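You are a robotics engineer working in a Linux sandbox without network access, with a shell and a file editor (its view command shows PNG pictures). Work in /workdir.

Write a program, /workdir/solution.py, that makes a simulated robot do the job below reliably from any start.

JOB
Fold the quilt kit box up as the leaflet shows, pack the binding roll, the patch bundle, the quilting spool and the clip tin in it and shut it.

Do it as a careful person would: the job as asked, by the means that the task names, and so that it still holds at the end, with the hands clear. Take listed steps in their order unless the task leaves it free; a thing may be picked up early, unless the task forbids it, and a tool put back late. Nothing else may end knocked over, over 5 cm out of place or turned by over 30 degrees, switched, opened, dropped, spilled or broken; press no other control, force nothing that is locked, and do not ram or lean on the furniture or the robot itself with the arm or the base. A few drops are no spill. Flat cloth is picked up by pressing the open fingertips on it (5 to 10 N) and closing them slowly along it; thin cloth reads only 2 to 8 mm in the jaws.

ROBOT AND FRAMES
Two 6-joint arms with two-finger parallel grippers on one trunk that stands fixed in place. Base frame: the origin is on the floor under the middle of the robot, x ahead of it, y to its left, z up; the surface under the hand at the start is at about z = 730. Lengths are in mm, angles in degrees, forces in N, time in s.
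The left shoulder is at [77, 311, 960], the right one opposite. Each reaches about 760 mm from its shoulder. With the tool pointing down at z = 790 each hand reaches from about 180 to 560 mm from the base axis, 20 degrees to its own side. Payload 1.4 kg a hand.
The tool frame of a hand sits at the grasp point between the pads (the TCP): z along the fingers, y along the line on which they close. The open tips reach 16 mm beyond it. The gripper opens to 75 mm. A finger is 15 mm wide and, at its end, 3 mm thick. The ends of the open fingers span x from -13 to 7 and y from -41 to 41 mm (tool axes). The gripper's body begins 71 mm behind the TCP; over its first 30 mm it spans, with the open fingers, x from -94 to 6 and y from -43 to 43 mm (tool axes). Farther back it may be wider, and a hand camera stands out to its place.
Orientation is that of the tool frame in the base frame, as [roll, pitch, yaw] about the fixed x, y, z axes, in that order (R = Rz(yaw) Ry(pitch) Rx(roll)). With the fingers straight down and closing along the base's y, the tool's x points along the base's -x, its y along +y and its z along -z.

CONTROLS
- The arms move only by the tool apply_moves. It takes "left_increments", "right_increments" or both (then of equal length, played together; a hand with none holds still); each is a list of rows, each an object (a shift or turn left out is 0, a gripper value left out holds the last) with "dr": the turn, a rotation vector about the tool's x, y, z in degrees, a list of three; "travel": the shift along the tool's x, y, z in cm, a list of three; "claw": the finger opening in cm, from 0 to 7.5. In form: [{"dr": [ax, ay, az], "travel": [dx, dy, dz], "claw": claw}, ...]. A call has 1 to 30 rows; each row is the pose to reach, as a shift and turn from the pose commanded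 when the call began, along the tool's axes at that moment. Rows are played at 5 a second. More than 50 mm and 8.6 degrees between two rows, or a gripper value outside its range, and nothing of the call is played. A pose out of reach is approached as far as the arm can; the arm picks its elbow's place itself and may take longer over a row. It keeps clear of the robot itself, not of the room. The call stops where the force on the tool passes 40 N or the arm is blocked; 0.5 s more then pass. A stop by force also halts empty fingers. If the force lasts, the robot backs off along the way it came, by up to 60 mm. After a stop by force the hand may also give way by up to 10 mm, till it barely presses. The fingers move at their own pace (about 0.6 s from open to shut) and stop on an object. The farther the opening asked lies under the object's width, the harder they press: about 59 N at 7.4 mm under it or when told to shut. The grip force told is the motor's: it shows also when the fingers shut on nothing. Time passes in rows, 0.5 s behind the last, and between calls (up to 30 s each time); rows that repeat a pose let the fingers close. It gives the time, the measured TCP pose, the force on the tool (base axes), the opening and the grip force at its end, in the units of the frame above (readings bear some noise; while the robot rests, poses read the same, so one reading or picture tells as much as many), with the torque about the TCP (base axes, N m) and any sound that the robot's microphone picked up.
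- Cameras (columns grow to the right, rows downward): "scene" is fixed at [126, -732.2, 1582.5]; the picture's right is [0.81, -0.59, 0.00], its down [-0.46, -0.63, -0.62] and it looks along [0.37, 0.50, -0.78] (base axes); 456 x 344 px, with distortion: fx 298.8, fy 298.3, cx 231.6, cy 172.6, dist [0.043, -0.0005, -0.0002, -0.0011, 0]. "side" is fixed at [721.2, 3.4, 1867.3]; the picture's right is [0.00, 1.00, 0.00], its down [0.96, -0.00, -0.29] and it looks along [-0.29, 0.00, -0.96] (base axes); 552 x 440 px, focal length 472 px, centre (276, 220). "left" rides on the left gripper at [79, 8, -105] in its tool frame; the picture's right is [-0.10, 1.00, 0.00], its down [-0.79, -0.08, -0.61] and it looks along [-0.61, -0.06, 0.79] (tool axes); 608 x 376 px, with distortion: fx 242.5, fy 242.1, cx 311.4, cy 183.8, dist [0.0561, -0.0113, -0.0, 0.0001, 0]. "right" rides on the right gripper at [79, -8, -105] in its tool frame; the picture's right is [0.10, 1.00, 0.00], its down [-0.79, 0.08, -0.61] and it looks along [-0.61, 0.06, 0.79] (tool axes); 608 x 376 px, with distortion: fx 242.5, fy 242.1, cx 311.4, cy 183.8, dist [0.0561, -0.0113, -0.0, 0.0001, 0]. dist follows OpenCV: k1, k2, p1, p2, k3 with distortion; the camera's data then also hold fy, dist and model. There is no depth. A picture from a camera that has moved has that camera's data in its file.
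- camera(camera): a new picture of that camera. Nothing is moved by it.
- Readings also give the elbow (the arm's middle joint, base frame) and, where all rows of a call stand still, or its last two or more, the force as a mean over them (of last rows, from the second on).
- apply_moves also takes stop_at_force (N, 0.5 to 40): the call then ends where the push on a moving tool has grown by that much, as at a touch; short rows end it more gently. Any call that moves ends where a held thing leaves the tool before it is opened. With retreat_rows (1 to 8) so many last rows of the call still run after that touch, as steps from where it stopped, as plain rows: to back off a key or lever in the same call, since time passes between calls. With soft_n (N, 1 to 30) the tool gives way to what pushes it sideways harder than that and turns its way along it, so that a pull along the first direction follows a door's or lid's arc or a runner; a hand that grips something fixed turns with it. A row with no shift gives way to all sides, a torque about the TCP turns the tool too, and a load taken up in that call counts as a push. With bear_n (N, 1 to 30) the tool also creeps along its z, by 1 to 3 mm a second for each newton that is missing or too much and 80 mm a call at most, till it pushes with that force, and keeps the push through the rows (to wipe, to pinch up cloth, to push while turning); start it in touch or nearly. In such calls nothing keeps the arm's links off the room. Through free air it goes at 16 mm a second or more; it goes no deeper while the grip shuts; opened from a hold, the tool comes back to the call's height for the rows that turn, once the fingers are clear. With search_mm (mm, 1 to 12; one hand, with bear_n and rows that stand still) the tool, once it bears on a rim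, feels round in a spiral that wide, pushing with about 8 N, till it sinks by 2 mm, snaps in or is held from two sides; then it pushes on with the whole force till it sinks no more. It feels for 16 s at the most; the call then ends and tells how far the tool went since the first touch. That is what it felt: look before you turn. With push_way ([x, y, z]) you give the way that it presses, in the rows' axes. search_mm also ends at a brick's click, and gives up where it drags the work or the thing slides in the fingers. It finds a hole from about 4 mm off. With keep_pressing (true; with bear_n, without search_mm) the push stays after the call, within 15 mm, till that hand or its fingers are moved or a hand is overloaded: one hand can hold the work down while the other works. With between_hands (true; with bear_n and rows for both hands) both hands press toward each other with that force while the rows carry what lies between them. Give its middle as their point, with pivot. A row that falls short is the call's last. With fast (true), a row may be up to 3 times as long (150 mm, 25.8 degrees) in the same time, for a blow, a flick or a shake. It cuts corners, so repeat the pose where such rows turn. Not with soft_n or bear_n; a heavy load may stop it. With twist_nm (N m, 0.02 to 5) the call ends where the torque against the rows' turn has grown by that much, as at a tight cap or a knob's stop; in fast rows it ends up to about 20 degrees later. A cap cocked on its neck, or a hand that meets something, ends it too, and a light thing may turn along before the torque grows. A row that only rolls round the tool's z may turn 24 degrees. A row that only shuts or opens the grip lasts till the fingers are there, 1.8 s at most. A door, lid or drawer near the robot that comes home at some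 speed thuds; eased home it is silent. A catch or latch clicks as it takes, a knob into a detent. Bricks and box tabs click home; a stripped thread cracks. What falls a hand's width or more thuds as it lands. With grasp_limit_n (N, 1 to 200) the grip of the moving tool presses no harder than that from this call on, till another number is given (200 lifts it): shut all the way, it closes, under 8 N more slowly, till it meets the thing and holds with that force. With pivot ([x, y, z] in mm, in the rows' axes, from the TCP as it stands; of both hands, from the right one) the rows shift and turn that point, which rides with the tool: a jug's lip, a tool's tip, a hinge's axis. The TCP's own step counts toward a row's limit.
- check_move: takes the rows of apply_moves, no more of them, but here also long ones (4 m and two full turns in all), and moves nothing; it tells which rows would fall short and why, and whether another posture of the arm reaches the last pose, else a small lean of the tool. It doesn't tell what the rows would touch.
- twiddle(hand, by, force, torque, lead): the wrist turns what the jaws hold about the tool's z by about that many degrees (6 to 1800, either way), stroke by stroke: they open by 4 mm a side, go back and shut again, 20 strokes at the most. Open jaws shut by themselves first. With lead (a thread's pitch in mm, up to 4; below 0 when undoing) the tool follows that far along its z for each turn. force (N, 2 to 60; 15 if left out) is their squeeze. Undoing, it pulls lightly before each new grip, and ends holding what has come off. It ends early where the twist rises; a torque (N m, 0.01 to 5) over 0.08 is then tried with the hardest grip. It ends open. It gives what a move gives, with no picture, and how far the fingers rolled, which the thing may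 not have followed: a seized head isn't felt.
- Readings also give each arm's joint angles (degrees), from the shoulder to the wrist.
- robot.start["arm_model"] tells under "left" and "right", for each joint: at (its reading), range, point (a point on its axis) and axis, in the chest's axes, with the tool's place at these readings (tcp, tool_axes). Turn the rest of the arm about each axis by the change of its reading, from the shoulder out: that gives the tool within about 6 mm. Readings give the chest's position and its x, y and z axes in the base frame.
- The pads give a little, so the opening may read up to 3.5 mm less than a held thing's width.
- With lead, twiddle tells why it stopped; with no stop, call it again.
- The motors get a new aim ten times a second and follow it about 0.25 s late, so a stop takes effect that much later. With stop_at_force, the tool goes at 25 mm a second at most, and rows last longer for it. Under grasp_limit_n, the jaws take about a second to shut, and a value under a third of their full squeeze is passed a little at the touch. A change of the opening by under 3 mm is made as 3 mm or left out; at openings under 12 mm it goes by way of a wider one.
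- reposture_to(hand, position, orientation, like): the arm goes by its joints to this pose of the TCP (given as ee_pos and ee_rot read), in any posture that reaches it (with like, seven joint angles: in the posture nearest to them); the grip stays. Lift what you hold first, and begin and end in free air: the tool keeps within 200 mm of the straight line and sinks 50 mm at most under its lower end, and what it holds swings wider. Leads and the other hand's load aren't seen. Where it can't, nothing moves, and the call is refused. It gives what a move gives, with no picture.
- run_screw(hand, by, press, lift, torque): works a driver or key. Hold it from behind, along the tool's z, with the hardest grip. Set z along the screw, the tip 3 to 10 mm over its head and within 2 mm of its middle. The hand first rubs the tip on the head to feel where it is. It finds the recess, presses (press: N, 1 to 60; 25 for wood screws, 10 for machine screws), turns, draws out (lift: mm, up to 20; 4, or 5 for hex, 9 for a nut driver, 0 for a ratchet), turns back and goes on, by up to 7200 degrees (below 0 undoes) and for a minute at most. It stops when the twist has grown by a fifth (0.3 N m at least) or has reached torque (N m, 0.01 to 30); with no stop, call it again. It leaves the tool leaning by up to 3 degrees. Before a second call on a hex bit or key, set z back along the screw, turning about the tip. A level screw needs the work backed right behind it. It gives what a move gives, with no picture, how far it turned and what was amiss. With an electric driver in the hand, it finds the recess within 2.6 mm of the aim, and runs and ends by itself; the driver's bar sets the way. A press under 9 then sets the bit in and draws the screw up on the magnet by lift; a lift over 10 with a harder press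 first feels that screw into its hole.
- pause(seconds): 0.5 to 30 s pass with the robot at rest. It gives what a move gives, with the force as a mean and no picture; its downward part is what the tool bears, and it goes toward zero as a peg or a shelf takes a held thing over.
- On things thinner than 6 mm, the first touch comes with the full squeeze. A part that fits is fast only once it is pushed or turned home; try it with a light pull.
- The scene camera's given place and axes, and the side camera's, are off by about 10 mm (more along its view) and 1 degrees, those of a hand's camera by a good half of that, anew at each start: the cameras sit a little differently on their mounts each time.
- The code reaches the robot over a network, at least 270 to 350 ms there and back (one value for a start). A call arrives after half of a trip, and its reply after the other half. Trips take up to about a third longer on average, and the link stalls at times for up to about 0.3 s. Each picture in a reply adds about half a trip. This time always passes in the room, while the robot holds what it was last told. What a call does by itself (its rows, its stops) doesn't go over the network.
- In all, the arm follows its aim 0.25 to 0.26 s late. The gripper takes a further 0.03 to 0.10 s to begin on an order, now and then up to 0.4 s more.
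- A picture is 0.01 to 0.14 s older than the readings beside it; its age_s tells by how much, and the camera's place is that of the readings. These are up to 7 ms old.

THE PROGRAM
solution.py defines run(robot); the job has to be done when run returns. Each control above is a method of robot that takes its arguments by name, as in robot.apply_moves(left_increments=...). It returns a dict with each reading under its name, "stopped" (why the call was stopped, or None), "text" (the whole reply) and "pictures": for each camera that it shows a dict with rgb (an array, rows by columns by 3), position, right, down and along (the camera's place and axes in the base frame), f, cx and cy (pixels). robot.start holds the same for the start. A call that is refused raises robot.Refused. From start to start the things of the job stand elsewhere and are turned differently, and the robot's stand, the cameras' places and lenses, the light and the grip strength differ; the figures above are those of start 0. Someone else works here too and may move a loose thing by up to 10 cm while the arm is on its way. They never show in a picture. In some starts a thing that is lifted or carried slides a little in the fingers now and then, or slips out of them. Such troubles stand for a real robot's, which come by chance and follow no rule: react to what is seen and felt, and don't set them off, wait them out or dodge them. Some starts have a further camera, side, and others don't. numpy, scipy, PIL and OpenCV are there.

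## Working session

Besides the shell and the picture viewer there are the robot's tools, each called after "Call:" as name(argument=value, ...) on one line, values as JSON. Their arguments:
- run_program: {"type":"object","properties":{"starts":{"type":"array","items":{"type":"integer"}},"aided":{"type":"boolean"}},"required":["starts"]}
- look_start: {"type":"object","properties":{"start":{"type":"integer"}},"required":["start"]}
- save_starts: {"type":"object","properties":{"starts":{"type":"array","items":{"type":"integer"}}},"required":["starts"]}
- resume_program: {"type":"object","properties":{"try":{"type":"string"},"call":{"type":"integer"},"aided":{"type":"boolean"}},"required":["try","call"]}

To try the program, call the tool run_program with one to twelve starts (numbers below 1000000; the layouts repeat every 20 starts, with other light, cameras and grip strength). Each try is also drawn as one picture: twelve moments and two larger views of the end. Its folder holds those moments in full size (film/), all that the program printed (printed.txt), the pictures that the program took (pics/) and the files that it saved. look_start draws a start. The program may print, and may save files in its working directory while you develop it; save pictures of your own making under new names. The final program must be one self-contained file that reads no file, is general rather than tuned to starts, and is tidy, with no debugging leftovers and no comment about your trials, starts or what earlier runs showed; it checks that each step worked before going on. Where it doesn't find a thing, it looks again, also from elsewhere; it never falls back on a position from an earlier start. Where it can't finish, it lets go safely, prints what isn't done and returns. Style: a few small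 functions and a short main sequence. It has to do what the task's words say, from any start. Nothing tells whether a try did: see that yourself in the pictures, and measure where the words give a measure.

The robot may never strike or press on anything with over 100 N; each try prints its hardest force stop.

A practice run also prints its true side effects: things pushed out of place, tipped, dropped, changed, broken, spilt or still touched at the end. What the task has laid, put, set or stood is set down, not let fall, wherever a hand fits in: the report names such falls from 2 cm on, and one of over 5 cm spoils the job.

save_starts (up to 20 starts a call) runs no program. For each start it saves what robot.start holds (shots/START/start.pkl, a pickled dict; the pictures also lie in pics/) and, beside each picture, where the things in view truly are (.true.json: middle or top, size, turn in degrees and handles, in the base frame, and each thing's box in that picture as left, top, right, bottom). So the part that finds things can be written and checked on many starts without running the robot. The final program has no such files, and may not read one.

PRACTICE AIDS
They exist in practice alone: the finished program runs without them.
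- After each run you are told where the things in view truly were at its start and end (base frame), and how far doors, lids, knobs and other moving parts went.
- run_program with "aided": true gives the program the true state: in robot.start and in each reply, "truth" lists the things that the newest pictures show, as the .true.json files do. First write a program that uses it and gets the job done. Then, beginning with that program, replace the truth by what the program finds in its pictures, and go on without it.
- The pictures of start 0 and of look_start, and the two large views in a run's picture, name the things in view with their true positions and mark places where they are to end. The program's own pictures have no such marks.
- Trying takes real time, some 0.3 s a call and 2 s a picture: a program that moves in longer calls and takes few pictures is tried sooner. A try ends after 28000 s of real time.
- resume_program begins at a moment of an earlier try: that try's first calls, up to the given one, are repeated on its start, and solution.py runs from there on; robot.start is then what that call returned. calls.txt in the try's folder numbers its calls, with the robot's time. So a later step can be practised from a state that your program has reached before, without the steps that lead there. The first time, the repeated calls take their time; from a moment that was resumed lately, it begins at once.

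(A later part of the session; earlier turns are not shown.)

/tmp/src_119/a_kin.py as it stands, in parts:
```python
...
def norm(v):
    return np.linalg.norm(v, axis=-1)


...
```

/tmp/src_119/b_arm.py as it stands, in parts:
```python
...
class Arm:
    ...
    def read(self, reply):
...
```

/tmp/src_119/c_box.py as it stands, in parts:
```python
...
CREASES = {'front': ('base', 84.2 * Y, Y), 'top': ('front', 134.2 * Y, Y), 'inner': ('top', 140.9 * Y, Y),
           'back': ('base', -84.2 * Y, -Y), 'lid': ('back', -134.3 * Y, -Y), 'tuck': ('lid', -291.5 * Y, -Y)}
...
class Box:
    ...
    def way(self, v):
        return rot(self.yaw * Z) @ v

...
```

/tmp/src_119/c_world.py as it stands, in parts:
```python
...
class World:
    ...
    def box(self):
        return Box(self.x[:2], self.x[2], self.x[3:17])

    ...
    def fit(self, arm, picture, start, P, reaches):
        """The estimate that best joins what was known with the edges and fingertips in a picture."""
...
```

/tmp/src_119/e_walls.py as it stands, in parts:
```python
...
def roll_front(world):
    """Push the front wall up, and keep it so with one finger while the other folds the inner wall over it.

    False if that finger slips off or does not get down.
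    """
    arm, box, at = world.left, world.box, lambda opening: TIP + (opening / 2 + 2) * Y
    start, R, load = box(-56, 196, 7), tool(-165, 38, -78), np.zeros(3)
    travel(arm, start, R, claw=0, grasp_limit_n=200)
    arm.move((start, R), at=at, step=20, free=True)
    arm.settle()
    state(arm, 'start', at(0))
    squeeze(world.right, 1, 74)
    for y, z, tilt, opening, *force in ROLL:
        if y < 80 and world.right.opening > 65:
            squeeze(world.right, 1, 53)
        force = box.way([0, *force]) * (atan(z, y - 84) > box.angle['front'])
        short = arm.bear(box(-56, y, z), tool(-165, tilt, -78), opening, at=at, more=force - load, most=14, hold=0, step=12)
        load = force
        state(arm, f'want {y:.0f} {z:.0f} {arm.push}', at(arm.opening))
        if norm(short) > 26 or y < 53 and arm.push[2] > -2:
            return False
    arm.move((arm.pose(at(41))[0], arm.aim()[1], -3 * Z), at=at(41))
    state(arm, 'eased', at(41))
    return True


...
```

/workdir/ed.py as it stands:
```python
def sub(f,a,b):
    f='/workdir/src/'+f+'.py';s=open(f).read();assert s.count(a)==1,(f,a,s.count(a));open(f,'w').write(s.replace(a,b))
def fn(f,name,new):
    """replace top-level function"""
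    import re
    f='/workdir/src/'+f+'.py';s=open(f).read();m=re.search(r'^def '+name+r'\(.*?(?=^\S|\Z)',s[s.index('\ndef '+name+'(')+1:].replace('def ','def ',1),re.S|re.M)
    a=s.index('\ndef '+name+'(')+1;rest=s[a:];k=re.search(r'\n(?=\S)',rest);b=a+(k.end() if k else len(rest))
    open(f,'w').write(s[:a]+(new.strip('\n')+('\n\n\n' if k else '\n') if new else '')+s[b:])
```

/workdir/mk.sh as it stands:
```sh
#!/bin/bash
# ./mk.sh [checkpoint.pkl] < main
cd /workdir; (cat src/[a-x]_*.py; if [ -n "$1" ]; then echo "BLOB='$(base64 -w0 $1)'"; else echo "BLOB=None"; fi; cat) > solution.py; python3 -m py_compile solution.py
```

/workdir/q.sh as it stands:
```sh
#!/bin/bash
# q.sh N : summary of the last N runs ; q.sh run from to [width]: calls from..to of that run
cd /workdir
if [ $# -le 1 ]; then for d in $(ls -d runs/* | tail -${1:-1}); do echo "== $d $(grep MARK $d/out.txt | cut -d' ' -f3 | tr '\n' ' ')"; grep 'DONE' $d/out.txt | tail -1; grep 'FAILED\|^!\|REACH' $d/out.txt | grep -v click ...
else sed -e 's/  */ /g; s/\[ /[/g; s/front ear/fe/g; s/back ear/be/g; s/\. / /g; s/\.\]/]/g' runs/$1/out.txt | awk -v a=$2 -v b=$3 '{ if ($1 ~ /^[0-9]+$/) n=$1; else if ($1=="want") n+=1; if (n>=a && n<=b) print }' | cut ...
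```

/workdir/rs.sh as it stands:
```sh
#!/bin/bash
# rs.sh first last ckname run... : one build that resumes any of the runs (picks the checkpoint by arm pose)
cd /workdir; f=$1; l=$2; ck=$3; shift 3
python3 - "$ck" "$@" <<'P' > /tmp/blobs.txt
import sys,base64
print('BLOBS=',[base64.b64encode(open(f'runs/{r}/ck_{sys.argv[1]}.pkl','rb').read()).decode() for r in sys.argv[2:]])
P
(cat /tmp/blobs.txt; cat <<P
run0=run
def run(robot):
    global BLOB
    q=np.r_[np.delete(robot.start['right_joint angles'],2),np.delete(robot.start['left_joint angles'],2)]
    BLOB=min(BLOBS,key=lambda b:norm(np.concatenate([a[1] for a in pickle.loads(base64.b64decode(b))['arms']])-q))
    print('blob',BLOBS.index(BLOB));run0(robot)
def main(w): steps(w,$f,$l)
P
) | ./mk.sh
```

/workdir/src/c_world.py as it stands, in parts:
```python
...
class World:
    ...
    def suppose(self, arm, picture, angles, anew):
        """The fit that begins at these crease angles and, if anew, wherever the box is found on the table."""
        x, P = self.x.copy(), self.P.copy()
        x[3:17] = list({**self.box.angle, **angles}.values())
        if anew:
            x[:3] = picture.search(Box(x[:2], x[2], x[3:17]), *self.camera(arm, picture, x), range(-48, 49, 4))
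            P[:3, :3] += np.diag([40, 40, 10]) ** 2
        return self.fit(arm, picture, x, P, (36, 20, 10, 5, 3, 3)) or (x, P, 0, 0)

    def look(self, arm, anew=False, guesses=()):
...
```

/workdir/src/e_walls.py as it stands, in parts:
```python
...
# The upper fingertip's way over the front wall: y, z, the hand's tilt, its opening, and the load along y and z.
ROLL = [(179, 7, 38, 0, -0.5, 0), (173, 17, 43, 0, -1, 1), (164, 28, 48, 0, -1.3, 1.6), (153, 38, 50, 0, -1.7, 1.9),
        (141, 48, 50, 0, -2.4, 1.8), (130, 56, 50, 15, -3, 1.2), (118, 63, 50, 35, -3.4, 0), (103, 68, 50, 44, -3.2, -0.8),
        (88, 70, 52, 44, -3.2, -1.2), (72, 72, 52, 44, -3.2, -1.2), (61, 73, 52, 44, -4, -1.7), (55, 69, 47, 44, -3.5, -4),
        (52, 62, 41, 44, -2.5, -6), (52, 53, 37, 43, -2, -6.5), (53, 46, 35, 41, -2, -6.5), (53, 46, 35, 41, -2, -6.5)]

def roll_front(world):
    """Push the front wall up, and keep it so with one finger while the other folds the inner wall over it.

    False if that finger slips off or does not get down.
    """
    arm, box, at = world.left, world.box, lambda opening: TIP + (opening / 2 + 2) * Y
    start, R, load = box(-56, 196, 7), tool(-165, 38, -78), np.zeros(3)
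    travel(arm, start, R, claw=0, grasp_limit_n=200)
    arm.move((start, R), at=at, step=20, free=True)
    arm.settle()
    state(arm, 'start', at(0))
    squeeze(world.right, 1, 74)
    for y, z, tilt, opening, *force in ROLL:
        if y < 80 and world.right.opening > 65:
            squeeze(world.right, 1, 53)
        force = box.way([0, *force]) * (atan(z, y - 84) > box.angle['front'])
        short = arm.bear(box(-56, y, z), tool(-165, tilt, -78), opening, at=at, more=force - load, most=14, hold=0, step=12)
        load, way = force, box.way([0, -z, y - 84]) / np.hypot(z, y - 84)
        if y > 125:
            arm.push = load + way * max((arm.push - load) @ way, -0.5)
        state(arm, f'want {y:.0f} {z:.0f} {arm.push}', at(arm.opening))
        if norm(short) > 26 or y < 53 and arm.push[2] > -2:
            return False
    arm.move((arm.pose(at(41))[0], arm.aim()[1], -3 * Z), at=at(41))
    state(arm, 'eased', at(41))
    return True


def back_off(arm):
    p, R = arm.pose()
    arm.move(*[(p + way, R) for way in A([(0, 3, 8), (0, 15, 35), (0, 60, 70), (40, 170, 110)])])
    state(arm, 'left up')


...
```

Call:
resume_program(try="119_start6", call=277, aided=true)

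```text
start 6: the program ran to its end; ended at 667 s after 58 calls; force stops 0; side effects: kit box front is still touched; kit box inner is still touched; kit box right side is still touched; picture: runs/120_start6/film.png
truly, at the start (base frame, mm): quilt kit box middle [449.0, -127.0, 731.0], turned 148.0 degrees; binding roll middle [439.0, 269.0, 753.0], turned 160.0 degrees; quilt kit box inside top [448.0, -129.0, 733.0], turned 148.0 degrees; patch bundle middle [336.0, 175.0, 749.0], turned 164.0 degrees; quilting spool middle [362.0, 269.0, 755.0], turned 160.0 degrees; clip tin middle [409.0, 171.0, 747.0], turned 157.0 degrees; parts board middle [387.0, 222.0, 734.0], turned 160.0 degrees; quilt kit box right side middle [348.0, -64.0, 731.0], turned to 0.0 degrees (shut 90.0, open 0.0); quilt kit box right back ear middle [291.0, -156.0, 731.0], turned to 0.0 degrees (shut 90.0, open 0.0); quilt kit box right front ear middle [407.0, 29.0, 731.0], turned to -0.0 degrees (shut 90.0, open 0.0); quilt kit box right lid wing middle [241.0, -252.0, 731.0], turned to 0.0 degrees (shut 90.0, open 0.0); quilt kit box back wall middle [390.0, -220.0, 731.0], turned to -0.0 degrees (shut 90.0, open 0.0); quilt kit box front wall middle [507.0, -35.0, 731.0], turned to -0.0 degrees (shut 90.0, open 0.0); quilt kit box wall top middle [522.0, -11.0, 731.0], turned to -0.0 degrees (shut 90.0, open 0.0); quilt kit box lid middle [335.0, -308.0, 731.0], turned to 0.0 degrees (shut 90.0, open 0.0); quilt kit box inner wall middle [537.0, 13.0, 731.0], turned to -0.0 degrees (shut 90.0, open 0.0)
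truly, at the end (base frame, mm): quilt kit box middle [337.0, -92.0, 810.0], turned 152.0 degrees; binding roll middle [439.0, 269.0, 753.0], turned 160.0 degrees; quilt kit box inside top [338.0, -94.0, 811.0], turned 152.0 degrees; patch bundle middle [336.0, 175.0, 749.0], turned 164.0 degrees; quilting spool middle [362.0, 269.0, 755.0], turned 160.0 degrees; clip tin middle [409.0, 171.0, 747.0], turned 157.0 degrees; quilt kit box right front ear middle [348.0, -3.0, 868.0], turned to 87.0 degrees (shut 90.0, open 0.0); quilt kit box inner wall middle [409.0, -8.0, 834.0], turned to 126.2 degrees (shut 90.0, open 0.0); quilt kit box wall top middle [412.0, 13.0, 827.0], turned to -3.6 degrees (shut 90.0, open 0.0); quilt kit box front wall middle [391.0, -2.0, 815.0], turned to 40.4 degrees (shut 90.0, open 0.0); quilt kit box right back ear middle [275.0, -159.0, 881.0], turned to 68.9 degrees (shut 90.0, open 0.0); quilt kit box right side middle [296.0, -68.0, 894.0], turned to 89.7 degrees (shut 90.0, open 0.0); quilt kit box left front ear middle [428.0, -44.0, 777.0], turned to 86.3 degrees (shut 90.0, open 0.0); quilt kit box back wall middle [293.0, -192.0, 817.0], turned to 1.8 degrees (shut 90.0, open 0.0); quilt kit box left back ear middle [359.0, -204.0, 785.0], turned to 67.4 degrees (shut 90.0, open 0.0); quilt kit box left side middle [413.0, -129.0, 761.0], turned to 89.9 degrees (shut 90.0, open 0.0)
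truly, parts that move: quilt kit box right side turns from 90 (shut) to 0 (open) degrees: 0 at the start, 0 to 148.8 on the way, 89.7 at the end; quilt kit box right back ear turns from 90 (shut) to 0 (open) degrees: 0 at the start, -31.3 to 135.8 on the way, 68.9 at the end; quilt kit box right front ear turns from 90 (shut) to 0 (open) degrees: -0 at the start, -30.8 to 165.5 on the way, 87 at the end; quilt kit box right lid wing turns from 90 (shut) to 0 (open) degrees: 0 at the start, 0 to 1.4 on the way, 1.4 at the end; quilt kit box back wall turns from 90 (shut) to 0 (open) degrees: -0 at the start, -2 to 1.8 on the way, 1.8 at the end; quilt kit box front wall turns from 90 (shut) to 0 (open) degrees: -0 at the start, -0.2 to 63.8 on the way, 40.4 at the end; quilt kit box wall top turns from 90 (shut) to 0 (open) degrees: -0 at the start, -8.5 to 12.3 on the way, -3.6 at the end; quilt kit box lid turns from 90 (shut) to 0 (open) degrees: 0 at the start, -0.1 to 0.1 on the way, 0.1 at the end
blob 0
FAILED the box is not to be seen
```

Call:
resume_program(try="119_start14", call=289, aided=true)

```text
start 14: the program ran to its end; ended at 745 s after 80 calls; force stops 0; side effects: none; picture: runs/121_start14/film.png
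truly, at the start (base frame, mm): quilt kit box middle [467.0, -165.0, 731.0], turned 171.0 degrees; binding roll middle [611.0, 184.0, 753.0], turned 73.0 degrees; quilt kit box inside top [467.0, -167.0, 733.0], turned 171.0 degrees; patch bundle middle [511.0, 281.0, 749.0], turned 77.0 degrees; quilting spool middle [606.0, 261.0, 755.0], turned 73.0 degrees; clip tin middle [512.0, 208.0, 747.0], turned 70.0 degrees; quilt kit box right side middle [350.0, -147.0, 731.0], turned to 0.0 degrees (shut 90.0, open 0.0); quilt kit box right front ear middle [367.0, -39.0, 731.0], turned to -0.0 degrees (shut 90.0, open 0.0); quilt kit box right back ear middle [333.0, -255.0, 731.0], turned to 0.0 degrees (shut 90.0, open 0.0); quilt kit box front wall middle [484.0, -57.0, 731.0], turned to -0.0 degrees (shut 90.0, open 0.0); quilt kit box wall top middle [488.0, -29.0, 731.0], turned to -0.0 degrees (shut 90.0, open 0.0); quilt kit box back wall middle [450.0, -273.0, 731.0], turned to -0.0 degrees (shut 90.0, open 0.0); quilt kit box inner wall middle [493.0, -2.0, 731.0], turned to -0.0 degrees (shut 90.0, open 0.0); quilt kit box right lid wing middle [327.0, -363.0, 731.0], turned to 0.0 degrees (shut 90.0, open 0.0); quilt kit box left side middle [584.0, -184.0, 731.0], turned to 0.0 degrees (shut 90.0, open 0.0); quilt kit box lid middle [434.0, -376.0, 731.0], turned to 0.0 degrees (shut 90.0, open 0.0)
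truly, at the end (base frame, mm): quilt kit box middle [374.0, -210.0, 732.0], turned 180.0 degrees; binding roll middle [611.0, 184.0, 753.0], turned 73.0 degrees; quilt kit box inside top [374.0, -212.0, 733.0], turned 180.0 degrees; patch bundle middle [511.0, 281.0, 749.0], turned 77.0 degrees; quilting spool middle [606.0, 261.0, 755.0], turned 73.0 degrees; clip tin middle [512.0, 208.0, 747.0], turned 70.0 degrees; quilt kit box wall top middle [374.0, -129.0, 782.0], turned to 88.5 degrees (shut 90.0, open 0.0); quilt kit box right front ear middle [310.0, -129.0, 757.0], turned to 89.6 degrees (shut 90.0, open 0.0); quilt kit box front wall middle [374.0, -126.0, 757.0], turned to 89.4 degrees (shut 90.0, open 0.0); quilt kit box inner wall middle [374.0, -133.0, 757.0], turned to 90.7 degrees (shut 90.0, open 0.0); quilt kit box right back ear middle [306.0, -299.0, 757.0], turned to 73.0 degrees (shut 90.0, open 0.0); quilt kit box left front ear middle [438.0, -130.0, 756.0], turned to 89.6 degrees (shut 90.0, open 0.0); quilt kit box right side middle [280.0, -210.0, 757.0], turned to 89.3 degrees (shut 90.0, open 0.0); quilt kit box back wall middle [373.0, -320.0, 732.0], turned to -0.0 degrees (shut 90.0, open 0.0); quilt kit box left back ear middle [440.0, -302.0, 756.0], turned to 69.1 degrees (shut 90.0, open 0.0); quilt kit box right lid wing middle [264.0, -426.0, 732.0], turned to 0.3 degrees (shut 90.0, open 0.0)
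truly, parts that move: quilt kit box right side turns from 90 (shut) to 0 (open) degrees: 0 at the start, 0 to 149.5 on the way, 89.3 at the end; quilt kit box right front ear turns from 90 (shut) to 0 (open) degrees: -0 at the start, -34 to 171 on the way, 89.6 at the end; quilt kit box right back ear turns from 90 (shut) to 0 (open) degrees: 0 at the start, -34.5 to 143.4 on the way, 73 at the end; quilt kit box front wall turns from 90 (shut) to 0 (open) degrees: -0 at the start, -0.1 to 90.6 on the way, 89.4 at the end; quilt kit box wall top turns from 90 (shut) to 0 (open) degrees: -0 at the start, -0.3 to 89.9 on the way, 88.5 at the end; quilt kit box back wall turns from 90 (shut) to 0 (open) degrees: -0 at the start, -0.2 to 1 on the way, -0 at the end; quilt kit box inner wall turns from 90 (shut) to 0 (open) degrees: -0 at the start, -0 to 127.8 on the way, 90.7 at the end; quilt kit box right lid wing turns from 90 (shut) to 0 (open) degrees: 0 at the start, 0 to 0.4 on the way, 0.3 at the end
blob 1
```

```bash
cd /workdir && ./q.sh 120_start6 283 340 400 | sed 's/ d \[.*//' | cut -c1-140; ./q.sh 121_start14 299 320 400 | sed 's/ d \[.*//' | cut -c1-140
```

```text
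285 straddle r [50.7 -44.9 9 ] F [5 -0 18] w 54.0 g 0 inner=29 side-=82 fe-=85 be-=69 side+=92 fe+=89 be+=68
292 start l [-56.8 196.4 6 ] F [3 -3 -4] w 0.0 g 2
294 want 179 7 [-0 -0.5 -0.3] l [-53.9 177.4 9.7] F [-2 4 3] w 0.0 g 2
295 want 173 17 [-0 -1.1 1.7] l [-52.1 175.9 15 ] F [1 1 2] w 0.0 g 2 inner=32
296 want 164 28 [-0 -1.5 2.2] l [-52.4 162.3 31.3] F [1 1 3] w 0.0 g 2 front=4 top=6 inner=45
297 want 153 38 [-0 -1.9 2.3] l [-51.5 153.6 41 ] F [1 6 -4] w 0.0 g 2 front=8 top=8 inner=51
298 want 141 48 [-0 -2.6 2 ] l [-51.6 140.2 51.3] F [-0 5 -5] w 0.0 g 2 front=15 top=12 inner=61
299 want 130 56 [-0.1 -2.9 1.1] l [-49.2 127.2 62.5] F [0 6 -5] w 14.8 g 0 front=28
300 want 118 63 [-0.8 -2.7 -0.5] l [-48.8 113 74.3] F [-1 8 4] w 35.3 g 0 front=35 inner=67
301 want 103 68 [-1.2 -3.2 -2.1] l [-48.9 103.4 74.6] F [-0 8 4] w 44.3 g 0 front=38 inner=74
302 want 88 70 [-2 -3.2 -2 ] l [-50.7 92.6 67.3] F [1 7 7] w 44.3 g 1 inner=92
304 want 72 72 [-2 -4.3 -2.3] l [-54.1 78.1 67.4] F [-0 10 5] w 44.5 g 2 front=49 top=10 inner=95
305 want 61 73 [-1.7 -5.7 -2.5] l [-58.7 66.7 64.3] F [-1 9 5] w 44.6 g 2 front=56 inner=99
306 want 55 69 [-1.5 -4.6 -3.8] l [-62.8 57 60 ] F [2 4 0] w 44.6 g 1 front=60 top=8 inner=107 side-=90 fe-=89
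307 want 52 62 [-1.1 -2.6 -4.7] l [-65.5 52.3 53.9] F [-4 10 8] w 41.4 g 37 front=64 top=0 inner=119
308 want 52 53 [-0.6 -0.8 -4.1] l [-65.1 45.8 50 ] F [-3 7 6] w 49.0 g 51 front=57 top=-6 inner=126 fe-=90
309 want 53 46 [0.5 -0.7 -4.5] l [-64 45.6 48.6] F [-7 13 8] w 48.6 g 50 front=59 fe-=102 fe+=100
310 want 53 46 [1.2 -0.4 -4.6] l [-62.3 46.1 48.4] F [-6 8 8] w 48.6 g 51 fe-=105 fe+=103
311 eased l [-64.9 47.7 46.5] F [-2 8 8] w 48.6 g 50 top=-8
319 over r [18.6 93.3 71.7] F [-3 0 -2] w 44.1 g 0 inner=127 fe-=94 fe+=94
320 want 93 54 [-0.1 0.4 -3 ] r [18.2 92.4 58 ] F [0 -0 7] w 44.1 g 0 side-=92
321 want 92 42 [-0.2 1.2 -7.6] r [17.8 93.3 57 ] F [-1 -1 12] w 41.2 g 0
322 want 90 37 [-0.2 2 -12.2] r [17.4 94.2 57 ] F [1 -1 17] w 41.2 g 1 fe+=93
REACH left [351.9 14.9 873.9] [40.7 5.2 128.7 11.5 69.2 -116.5] -2.9465127762346555
323 left up l [-60.1 204.3 132.1] F [5 -18 -10] w 45.2 g 43 front=55 top=-6 inner=126 back=-2 fe-=89 fe+=88
MARK over 323
scores [-81 -98 -140]
326 look r 3 45 [353.1 -220.6 4 ] moved [-27.2 1.4 5.1]
scores [-51 -58 -45]
329 look r 21 33 [326.1 -84.9 -34.6] moved [-54.1 137.1 -33.5]
scores [-34 -32 -28]
332 look r 28 28 [319.5 -86.4 -32.9] moved [-60.7 135.7 -31.8]
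scores [-3 -9 19]
335 look r 23 2 [307.2 -101.9 -30.8] moved [-73 120.1 -29.7]
FAILED the box is not to be seen
300 start l [-57.4 196 5.2] F [2 -3 -5] w 0.0 g 9
302 want 179 7 [-0 -0.5 -0.5] l [-54 179.7 9.4] F [-2 5 2] w 0.0 g 9
303 want 173 17 [-0 -0.9 0.6] l [-52.8 176.8 15.9] F [0 1 4] w 0.0 g 9 top=2 inner=33
304 want 164 28 [-0 -1.1 1.1] l [-53.3 163.6 32.2] F [-0 1 4] w 0.0 g 9 front=5 top=6 inner=44
305 want 153 38 [-0 -1.5 1.6] l [-53.3 156.1 37.3] F [-0 6 -2] w 0.0 g 9 front=9 top=8 inner=48
306 want 141 48 [-0 -2.7 2.1] l [-53.2 147.8 42 ] F [-1 7 -5] w 0.0 g 9 front=13 top=10 inner=56
307 want 130 56 [-0 -3.6 1.7] l [-52.9 134.4 52.9] F [-1 7 -4] w 14.6 g 0 front=25 top=12 inner=62
308 want 118 63 [-0.7 -3.7 0.2] l [-49.1 115.2 71.2] F [0 7 3] w 35.4 g 0 front=40
309 want 103 68 [-1.2 -3.3 -1.4] l [-49.6 97.7 80.5] F [-0 7 4] w 44.4 g 0 front=57 top=10 inner=55
310 want 88 70 [-1.7 -3 -2.4] l [-50.1 82.9 81.9] F [1 6 6] w 44.4 g 0 front=68
312 want 72 72 [-1.6 -2.6 -3.1] l [-55.7 65.8 81.6] F [-0 7 6] w 44.7 g 1 front=80
313 want 61 73 [-0.6 -4.2 -4.5] l [-59.8 57.9 77.5] F [-0 7 6] w 44.7 g 2 front=90 top=7 inner=51 fe-=90
314 want 55 69 [-0.4 -3.4 -6.6] l [-59.3 53.6 67.8] F [-0 4 2] w 44.8 g 2 top=12 inner=67
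315 want 52 62 [-0.4 -1.5 -7.5] l [-60.6 52 56.5] F [-2 5 8] w 44.5 g 1 inner=93
316 want 52 53 [-0.5 -0.2 -6.8] l [-60.1 53.1 46.6] F [-2 5 8] w 44.7 g 1 inner=114
317 want 53 46 [-0.2 0.2 -6.5] l [-60.5 51.5 44.2] F [-1 4 7] w 40.9 g 2 inner=116
318 want 53 46 [-0.1 0.7 -6 ] l [-59.3 52.4 43.5] F [-2 3 7] w 40.7 g 2
319 eased l [-59.3 51.2 43.9] F [2 -1 4] w 40.7 g 1 top=9
```

```bash
cd /workdir && python3 - <<'E'
from ed import *
import re
s=open('src/d_fold.py').read()
f='src/e_walls.py';s=open(f).read()
a=s.index('ROLL = [');b=s.index('def roll_front')
s=s[:a]+'''ROLL = [(179, 7, 38, 0, -0.5, 0), (173, 17, 43, 0, -1, 0.8), (165, 29, 48, 0, -1.6, 1.2), (156, 40, 50, 0, -2.4, 1.2),
        (145, 51, 50, 0, -3.2, 0.7), (132, 61, 50, 15, -3.3, 0), (117, 70, 50, 35, -3.3, -0.8), (100, 75, 50, 48, -3, -1.5),
        (83, 77, 52, 49, -2.8, -2), (69, 76, 52, 48, -2.8, -2.2), (60, 73, 52, 45, -3.6, -2.4), (55, 69, 47, 44, -3.5, -4),
        (52, 62, 41, 44, -2.5, -6), (52, 53, 37, 43, -2, -6.5), (53, 46, 35, 41, -2, -6.5), (53, 46, 35, 41, -2, -6.5)]


'''+s[b:]
open(f,'w').write(s)
sub('e_walls','''        load, way = force, box.way([0, -z, y - 84]) / np.hypot(z, y - 84)
        if y > 125:
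            arm.push = load + way * max((arm.push - load) @ way, -0.5)
''','''        load = force
''')
sub('e_walls','''    for y, z, tilt, opening, *force in ROLL:
''','''    deeper = np.interp(box.angle['front'] + box.angle['inner'], [31, 43], [1, 0.89])
    print('rests', box.angle['front'], box.angle['top'], box.angle['inner'])
    for y, z, tilt, opening, *force in ROLL:
        if y > 80:
            y, z = 84 + (y - 84) * deeper, z * deeper
''')
sub('e_walls','''        if norm(short) > 26 or y < 53 and arm.push[2] > -2:''','''        if norm(short) > 26 or y < 53 and (arm.push[2] > -2 or arm.squeeze > 30):''')
sub('e_walls','''(40, 170, 110)])])''','''(40, 170, 110)])], claw=arm.opening + 12 * (arm.squeeze > 30))''')
E
./rs.sh 2 2 2 119_start6 119_start14 117_start8 117_start11
cat > rl.sh <<'E'
#!/bin/bash
cd /workdir; for r in "$@"; do echo == $r; grep -a "want .* l \|rests\|MARK\|FAILED\|DONE" runs/$r/out.txt | sed -e 's/  */ /g; s/\[ /[/g; s/ d \[.*//; s/ F \[[^]]*\] w [0-9.]*//; s/front ear/fe/g; s/\([0-9][0-9]\)\.[0-9]*/\1/g; s/want //; s/front=/f/; s/top=/t/; s/inner=/i/' | cut -c1-110; done
E
chmod +x rl.sh
```

```text
(no output)
```

Call:
resume_program(try="119_start6", call=277, aided=true)

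```text
start 6: the program ran to its end; ended at 726 s after 89 calls; force stops 0; side effects: none; picture: runs/122_start6/film.png
truly, at the start (base frame, mm): quilt kit box middle [449.0, -127.0, 731.0], turned 148.0 degrees; binding roll middle [439.0, 269.0, 753.0], turned 160.0 degrees; quilt kit box inside top [448.0, -129.0, 733.0], turned 148.0 degrees; patch bundle middle [336.0, 175.0, 749.0], turned 164.0 degrees; quilting spool middle [362.0, 269.0, 755.0], turned 160.0 degrees; clip tin middle [409.0, 171.0, 747.0], turned 157.0 degrees; parts board middle [387.0, 222.0, 734.0], turned 160.0 degrees; quilt kit box right side middle [348.0, -64.0, 731.0], turned to 0.0 degrees (shut 90.0, open 0.0); quilt kit box right back ear middle [291.0, -156.0, 731.0], turned to 0.0 degrees (shut 90.0, open 0.0); quilt kit box right front ear middle [407.0, 29.0, 731.0], turned to -0.0 degrees (shut 90.0, open 0.0); quilt kit box right lid wing middle [241.0, -252.0, 731.0], turned to 0.0 degrees (shut 90.0, open 0.0); quilt kit box back wall middle [390.0, -220.0, 731.0], turned to -0.0 degrees (shut 90.0, open 0.0); quilt kit box front wall middle [507.0, -35.0, 731.0], turned to -0.0 degrees (shut 90.0, open 0.0); quilt kit box wall top middle [522.0, -11.0, 731.0], turned to -0.0 degrees (shut 90.0, open 0.0); quilt kit box lid middle [335.0, -308.0, 731.0], turned to 0.0 degrees (shut 90.0, open 0.0); quilt kit box inner wall middle [537.0, 13.0, 731.0], turned to -0.0 degrees (shut 90.0, open 0.0)
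truly, at the end (base frame, mm): quilt kit box middle [400.0, -228.0, 732.0], turned 178.0 degrees; binding roll middle [439.0, 269.0, 753.0], turned 160.0 degrees; quilt kit box inside top [400.0, -230.0, 733.0], turned 178.0 degrees; patch bundle middle [336.0, 175.0, 749.0], turned 164.0 degrees; quilting spool middle [362.0, 269.0, 755.0], turned 160.0 degrees; clip tin middle [409.0, 171.0, 747.0], turned 157.0 degrees; quilt kit box right front ear middle [339.0, -145.0, 757.0], turned to 89.6 degrees (shut 90.0, open 0.0); quilt kit box wall top middle [403.0, -148.0, 782.0], turned to 87.8 degrees (shut 90.0, open 0.0); quilt kit box front wall middle [404.0, -144.0, 757.0], turned to 89.4 degrees (shut 90.0, open 0.0); quilt kit box inner wall middle [403.0, -151.0, 757.0], turned to 91.4 degrees (shut 90.0, open 0.0); quilt kit box right back ear middle [329.0, -316.0, 757.0], turned to 68.8 degrees (shut 90.0, open 0.0); quilt kit box left front ear middle [467.0, -150.0, 756.0], turned to 89.6 degrees (shut 90.0, open 0.0); quilt kit box back wall middle [396.0, -338.0, 732.0], turned to -0.0 degrees (shut 90.0, open 0.0); quilt kit box right side middle [306.0, -225.0, 757.0], turned to 89.2 degrees (shut 90.0, open 0.0); quilt kit box left back ear middle [463.0, -323.0, 756.0], turned to 67.4 degrees (shut 90.0, open 0.0); quilt kit box right lid wing middle [283.0, -440.0, 732.0], turned to 0.1 degrees (shut 90.0, open 0.0)
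truly, parts that move: quilt kit box right side turns from 90 (shut) to 0 (open) degrees: 0 at the start, 0 to 89.2 on the way, 89.2 at the end; quilt kit box right back ear turns from 90 (shut) to 0 (open) degrees: 0 at the start, 0 to 69 on the way, 68.8 at the end; quilt kit box right front ear turns from 90 (shut) to 0 (open) degrees: -0 at the start, -0 to 91.1 on the way, 89.6 at the end; quilt kit box right lid wing turns from 90 (shut) to 0 (open) degrees: 0 at the start, 0 to 0.1 on the way, 0.1 at the end; quilt kit box back wall turns from 90 (shut) to 0 (open) degrees: -0 at the start, -0.8 to -0 on the way, -0 at the end; quilt kit box front wall turns from 90 (shut) to 0 (open) degrees: -0 at the start, -0 to 90.6 on the way, 89.4 at the end; quilt kit box wall top turns from 90 (shut) to 0 (open) degrees: -0 at the start, -0 to 89.2 on the way, 87.8 at the end; quilt kit box lid turns from 90 (shut) to 0 (open) degrees: 0 at the start, -0.1 to 0 on the way, -0.1 at the end
blob 0
```

Call:
resume_program(try="119_start14", call=289, aided=true)

```text
start 14: the program ran to its end; ended at 759 s after 87 calls; force stops 0; side effects: none; picture: runs/123_start14/film.png
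truly, at the start (base frame, mm): quilt kit box middle [467.0, -165.0, 731.0], turned 171.0 degrees; binding roll middle [611.0, 184.0, 753.0], turned 73.0 degrees; quilt kit box inside top [467.0, -167.0, 733.0], turned 171.0 degrees; patch bundle middle [511.0, 281.0, 749.0], turned 77.0 degrees; quilting spool middle [606.0, 261.0, 755.0], turned 73.0 degrees; clip tin middle [512.0, 208.0, 747.0], turned 70.0 degrees; quilt kit box right side middle [350.0, -147.0, 731.0], turned to 0.0 degrees (shut 90.0, open 0.0); quilt kit box right front ear middle [367.0, -39.0, 731.0], turned to -0.0 degrees (shut 90.0, open 0.0); quilt kit box right back ear middle [333.0, -255.0, 731.0], turned to 0.0 degrees (shut 90.0, open 0.0); quilt kit box front wall middle [484.0, -57.0, 731.0], turned to -0.0 degrees (shut 90.0, open 0.0); quilt kit box wall top middle [488.0, -29.0, 731.0], turned to -0.0 degrees (shut 90.0, open 0.0); quilt kit box back wall middle [450.0, -273.0, 731.0], turned to -0.0 degrees (shut 90.0, open 0.0); quilt kit box inner wall middle [493.0, -2.0, 731.0], turned to -0.0 degrees (shut 90.0, open 0.0); quilt kit box right lid wing middle [327.0, -363.0, 731.0], turned to 0.0 degrees (shut 90.0, open 0.0); quilt kit box left side middle [584.0, -184.0, 731.0], turned to 0.0 degrees (shut 90.0, open 0.0); quilt kit box lid middle [434.0, -376.0, 731.0], turned to 0.0 degrees (shut 90.0, open 0.0)
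truly, at the end (base frame, mm): quilt kit box middle [374.0, -210.0, 732.0], turned 180.0 degrees; binding roll middle [611.0, 184.0, 753.0], turned 73.0 degrees; quilt kit box inside top [374.0, -211.0, 733.0], turned 180.0 degrees; patch bundle middle [511.0, 281.0, 749.0], turned 77.0 degrees; quilting spool middle [606.0, 261.0, 755.0], turned 73.0 degrees; clip tin middle [512.0, 208.0, 747.0], turned 70.0 degrees; quilt kit box wall top middle [375.0, -129.0, 782.0], turned to 88.5 degrees (shut 90.0, open 0.0); quilt kit box right front ear middle [310.0, -128.0, 757.0], turned to 89.6 degrees (shut 90.0, open 0.0); quilt kit box front wall middle [375.0, -125.0, 757.0], turned to 89.4 degrees (shut 90.0, open 0.0); quilt kit box inner wall middle [375.0, -132.0, 757.0], turned to 90.7 degrees (shut 90.0, open 0.0); quilt kit box right back ear middle [307.0, -298.0, 757.0], turned to 73.0 degrees (shut 90.0, open 0.0); quilt kit box left front ear middle [439.0, -129.0, 756.0], turned to 89.6 degrees (shut 90.0, open 0.0); quilt kit box right side middle [281.0, -209.0, 757.0], turned to 89.3 degrees (shut 90.0, open 0.0); quilt kit box back wall middle [373.0, -319.0, 732.0], turned to -0.0 degrees (shut 90.0, open 0.0); quilt kit box left back ear middle [440.0, -301.0, 756.0], turned to 69.1 degrees (shut 90.0, open 0.0); quilt kit box right lid wing middle [264.0, -425.0, 732.0], turned to 0.3 degrees (shut 90.0, open 0.0)
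truly, parts that move: quilt kit box right side turns from 90 (shut) to 0 (open) degrees: 0 at the start, 0 to 89.3 on the way, 89.3 at the end; quilt kit box right front ear turns from 90 (shut) to 0 (open) degrees: -0 at the start, -0 to 91.1 on the way, 89.6 at the end; quilt kit box right back ear turns from 90 (shut) to 0 (open) degrees: 0 at the start, 0 to 73.3 on the way, 73 at the end; quilt kit box front wall turns from 90 (shut) to 0 (open) degrees: -0 at the start, -0 to 90.6 on the way, 89.4 at the end; quilt kit box wall top turns from 90 (shut) to 0 (open) degrees: -0 at the start, -0.1 to 90 on the way, 88.5 at the end; quilt kit box back wall turns from 90 (shut) to 0 (open) degrees: -0 at the start, -0.2 to 0.1 on the way, -0 at the end; quilt kit box inner wall turns from 90 (shut) to 0 (open) degrees: -0 at the start, -0 to 127.1 on the way, 90.7 at the end; quilt kit box right lid wing turns from 90 (shut) to 0 (open) degrees: 0 at the start, 0 to 0.3 on the way, 0.3 at the end
blob 1
```

```bash
cd /workdir && ./rl.sh $(ls runs | tail -2)
```

```text
== 122_start6
rests 0.032401464348687896 -0.04988938674538672 32
294 178 7 [-0.4 -0.5 -0.1] l [-52 177 9.4] g 2
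295 172 17 [-1.6 -0.6 2. ] l [-51 176 13] g 2 i31
296 164 29 [-2.6 -0.6 3.2] l [-51 164 29] g 2 f3 t5 i43
297 155 39 [-3.2 -1. 3.3] l [-51 153 42] g 2 f10 t7 i48
298 144 50 [-3.4 -1.3 3.1] l [-56 142 50] g 2 f16 t10 i53
299 131 60 [-3.5 -1. 2.8] l [-57 131 58] g 0 f24 t11 i58
300 117 69 [-2.9 -0.5 2. ] l [-61 112 69] g 0 f41
301 100 74 [-1.8 -1.2 -0.1] l [-58 95 80] g 0 f52
302 83 76 [-1.3 -0.9 -1.3] l [-58 78 82] g 0 f65
304 69 76 [-0.9 -0.8 -2.1] l [-57 64 82] g 0 f75
305 60 73 [-0.8 -0.9 -2.5] l [-57 54 80] g 2 f87 t8 i51 fe-=89
306 55 69 [-1.2 0.6 -3.6] l [-56 48 74] g 2 f90 t10 i56 fe-=91
307 52 62 [-1.7 3.4 -4.8] l [-57 44 65] g 2 t13 i70
308 52 53 [-2.3 5.5 -3.8] l [-57 49 50] g 3 f88 i106 fe-=89
309 53 46 [-2.4 6.2 -3.3] l [-57 51 45] g 3 i114 side-=84
310 53 46 [-2.7 6.8 -2.8] l [-56 51 45] g 3 f89 i116
MARK over 323
DONE fold_front f89 t88 i91 side-=89 fear-=90 bear-=69 side+=92 fear+=90 bear+=67
MARK 3 366
== 123_start14
rests 0.03796819676271466 -0.03483193433893786 31
302 178 7 [0.4 -1.6 -1.4] l [-54 180 9. ] g 9
303 172 17 [-0.2 -2.5 -0.2] l [-52 177 14] g 9 t2 i34
304 164 29 [-0.4 -2.9 0.1] l [-53 162 32] g 9 f4 t7 i47
305 155 40 [-1.1 -2.6 1.5] l [-56 156 35] g 9 f9
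306 144 51 [-1.6 -2.8 2.1] l [-57 147 45] g 9 f16 t10 i53
307 132 60 [-1.7 -2.6 1.7] l [-57 132 58] g 0 f30 i56
308 117 69 [-1.4 -1.9 0.7] l [-58 110 75] g 0 f47
309 100 74 [-0.8 -1.7 -0.8] l [-58 94 81] g 0 f60 i52
310 83 76 [-0.2 -1.9 -2.2] l [-57 79 82] g 0 f72
312 69 76 [0.4 -2.1 -3. ] l [-58 65 80] g 1 f82
313 60 73 [0.8 -3.2 -3.8] l [-57 57 77] g 1 f90 t8 i50 fe-=91
314 55 69 [0.7 -2.8 -5.1] l [-56 55 67] g 2 t14 i63
315 52 62 [0.8 -2.1 -7.3] l [-56 53 61] g 1 i78
316 52 53 [0.4 -0.9 -7. ] l [-55 52 51 ] g 2 i102
317 53 46 [-0. -0.3 -6.4] l [-55 52 44] g 1 i113
318 53 46 [-0.5 0.4 -5.6] l [-55 52 44] g 2
MARK over 331
DONE fold_front f89 t88 i91 side-=89 fear-=90 bear-=73 side+=91 fear+=90 bear+=69
MARK 3 376
```

```bash
cd /workdir && python3 - <<'E'
from ed import *
sub('c_world','''        return self.fit(arm, picture, x, P, (36, 20, 10, 5, 3, 3)) or (x, P, 0, 0)
''','''        fit = self.fit(arm, picture, x, P, (36, 20, 10, 5, 3, 3))
        possible = fit and all(angle > -25 or 'ear' in name for name, angle in zip(CREASES, fit[0][3:17]))
        return fit if possible else (x, P, 0, 0)
''')
E
echo 'def main(w): steps(w)' | ./mk.sh
```

```text
(no output)
```

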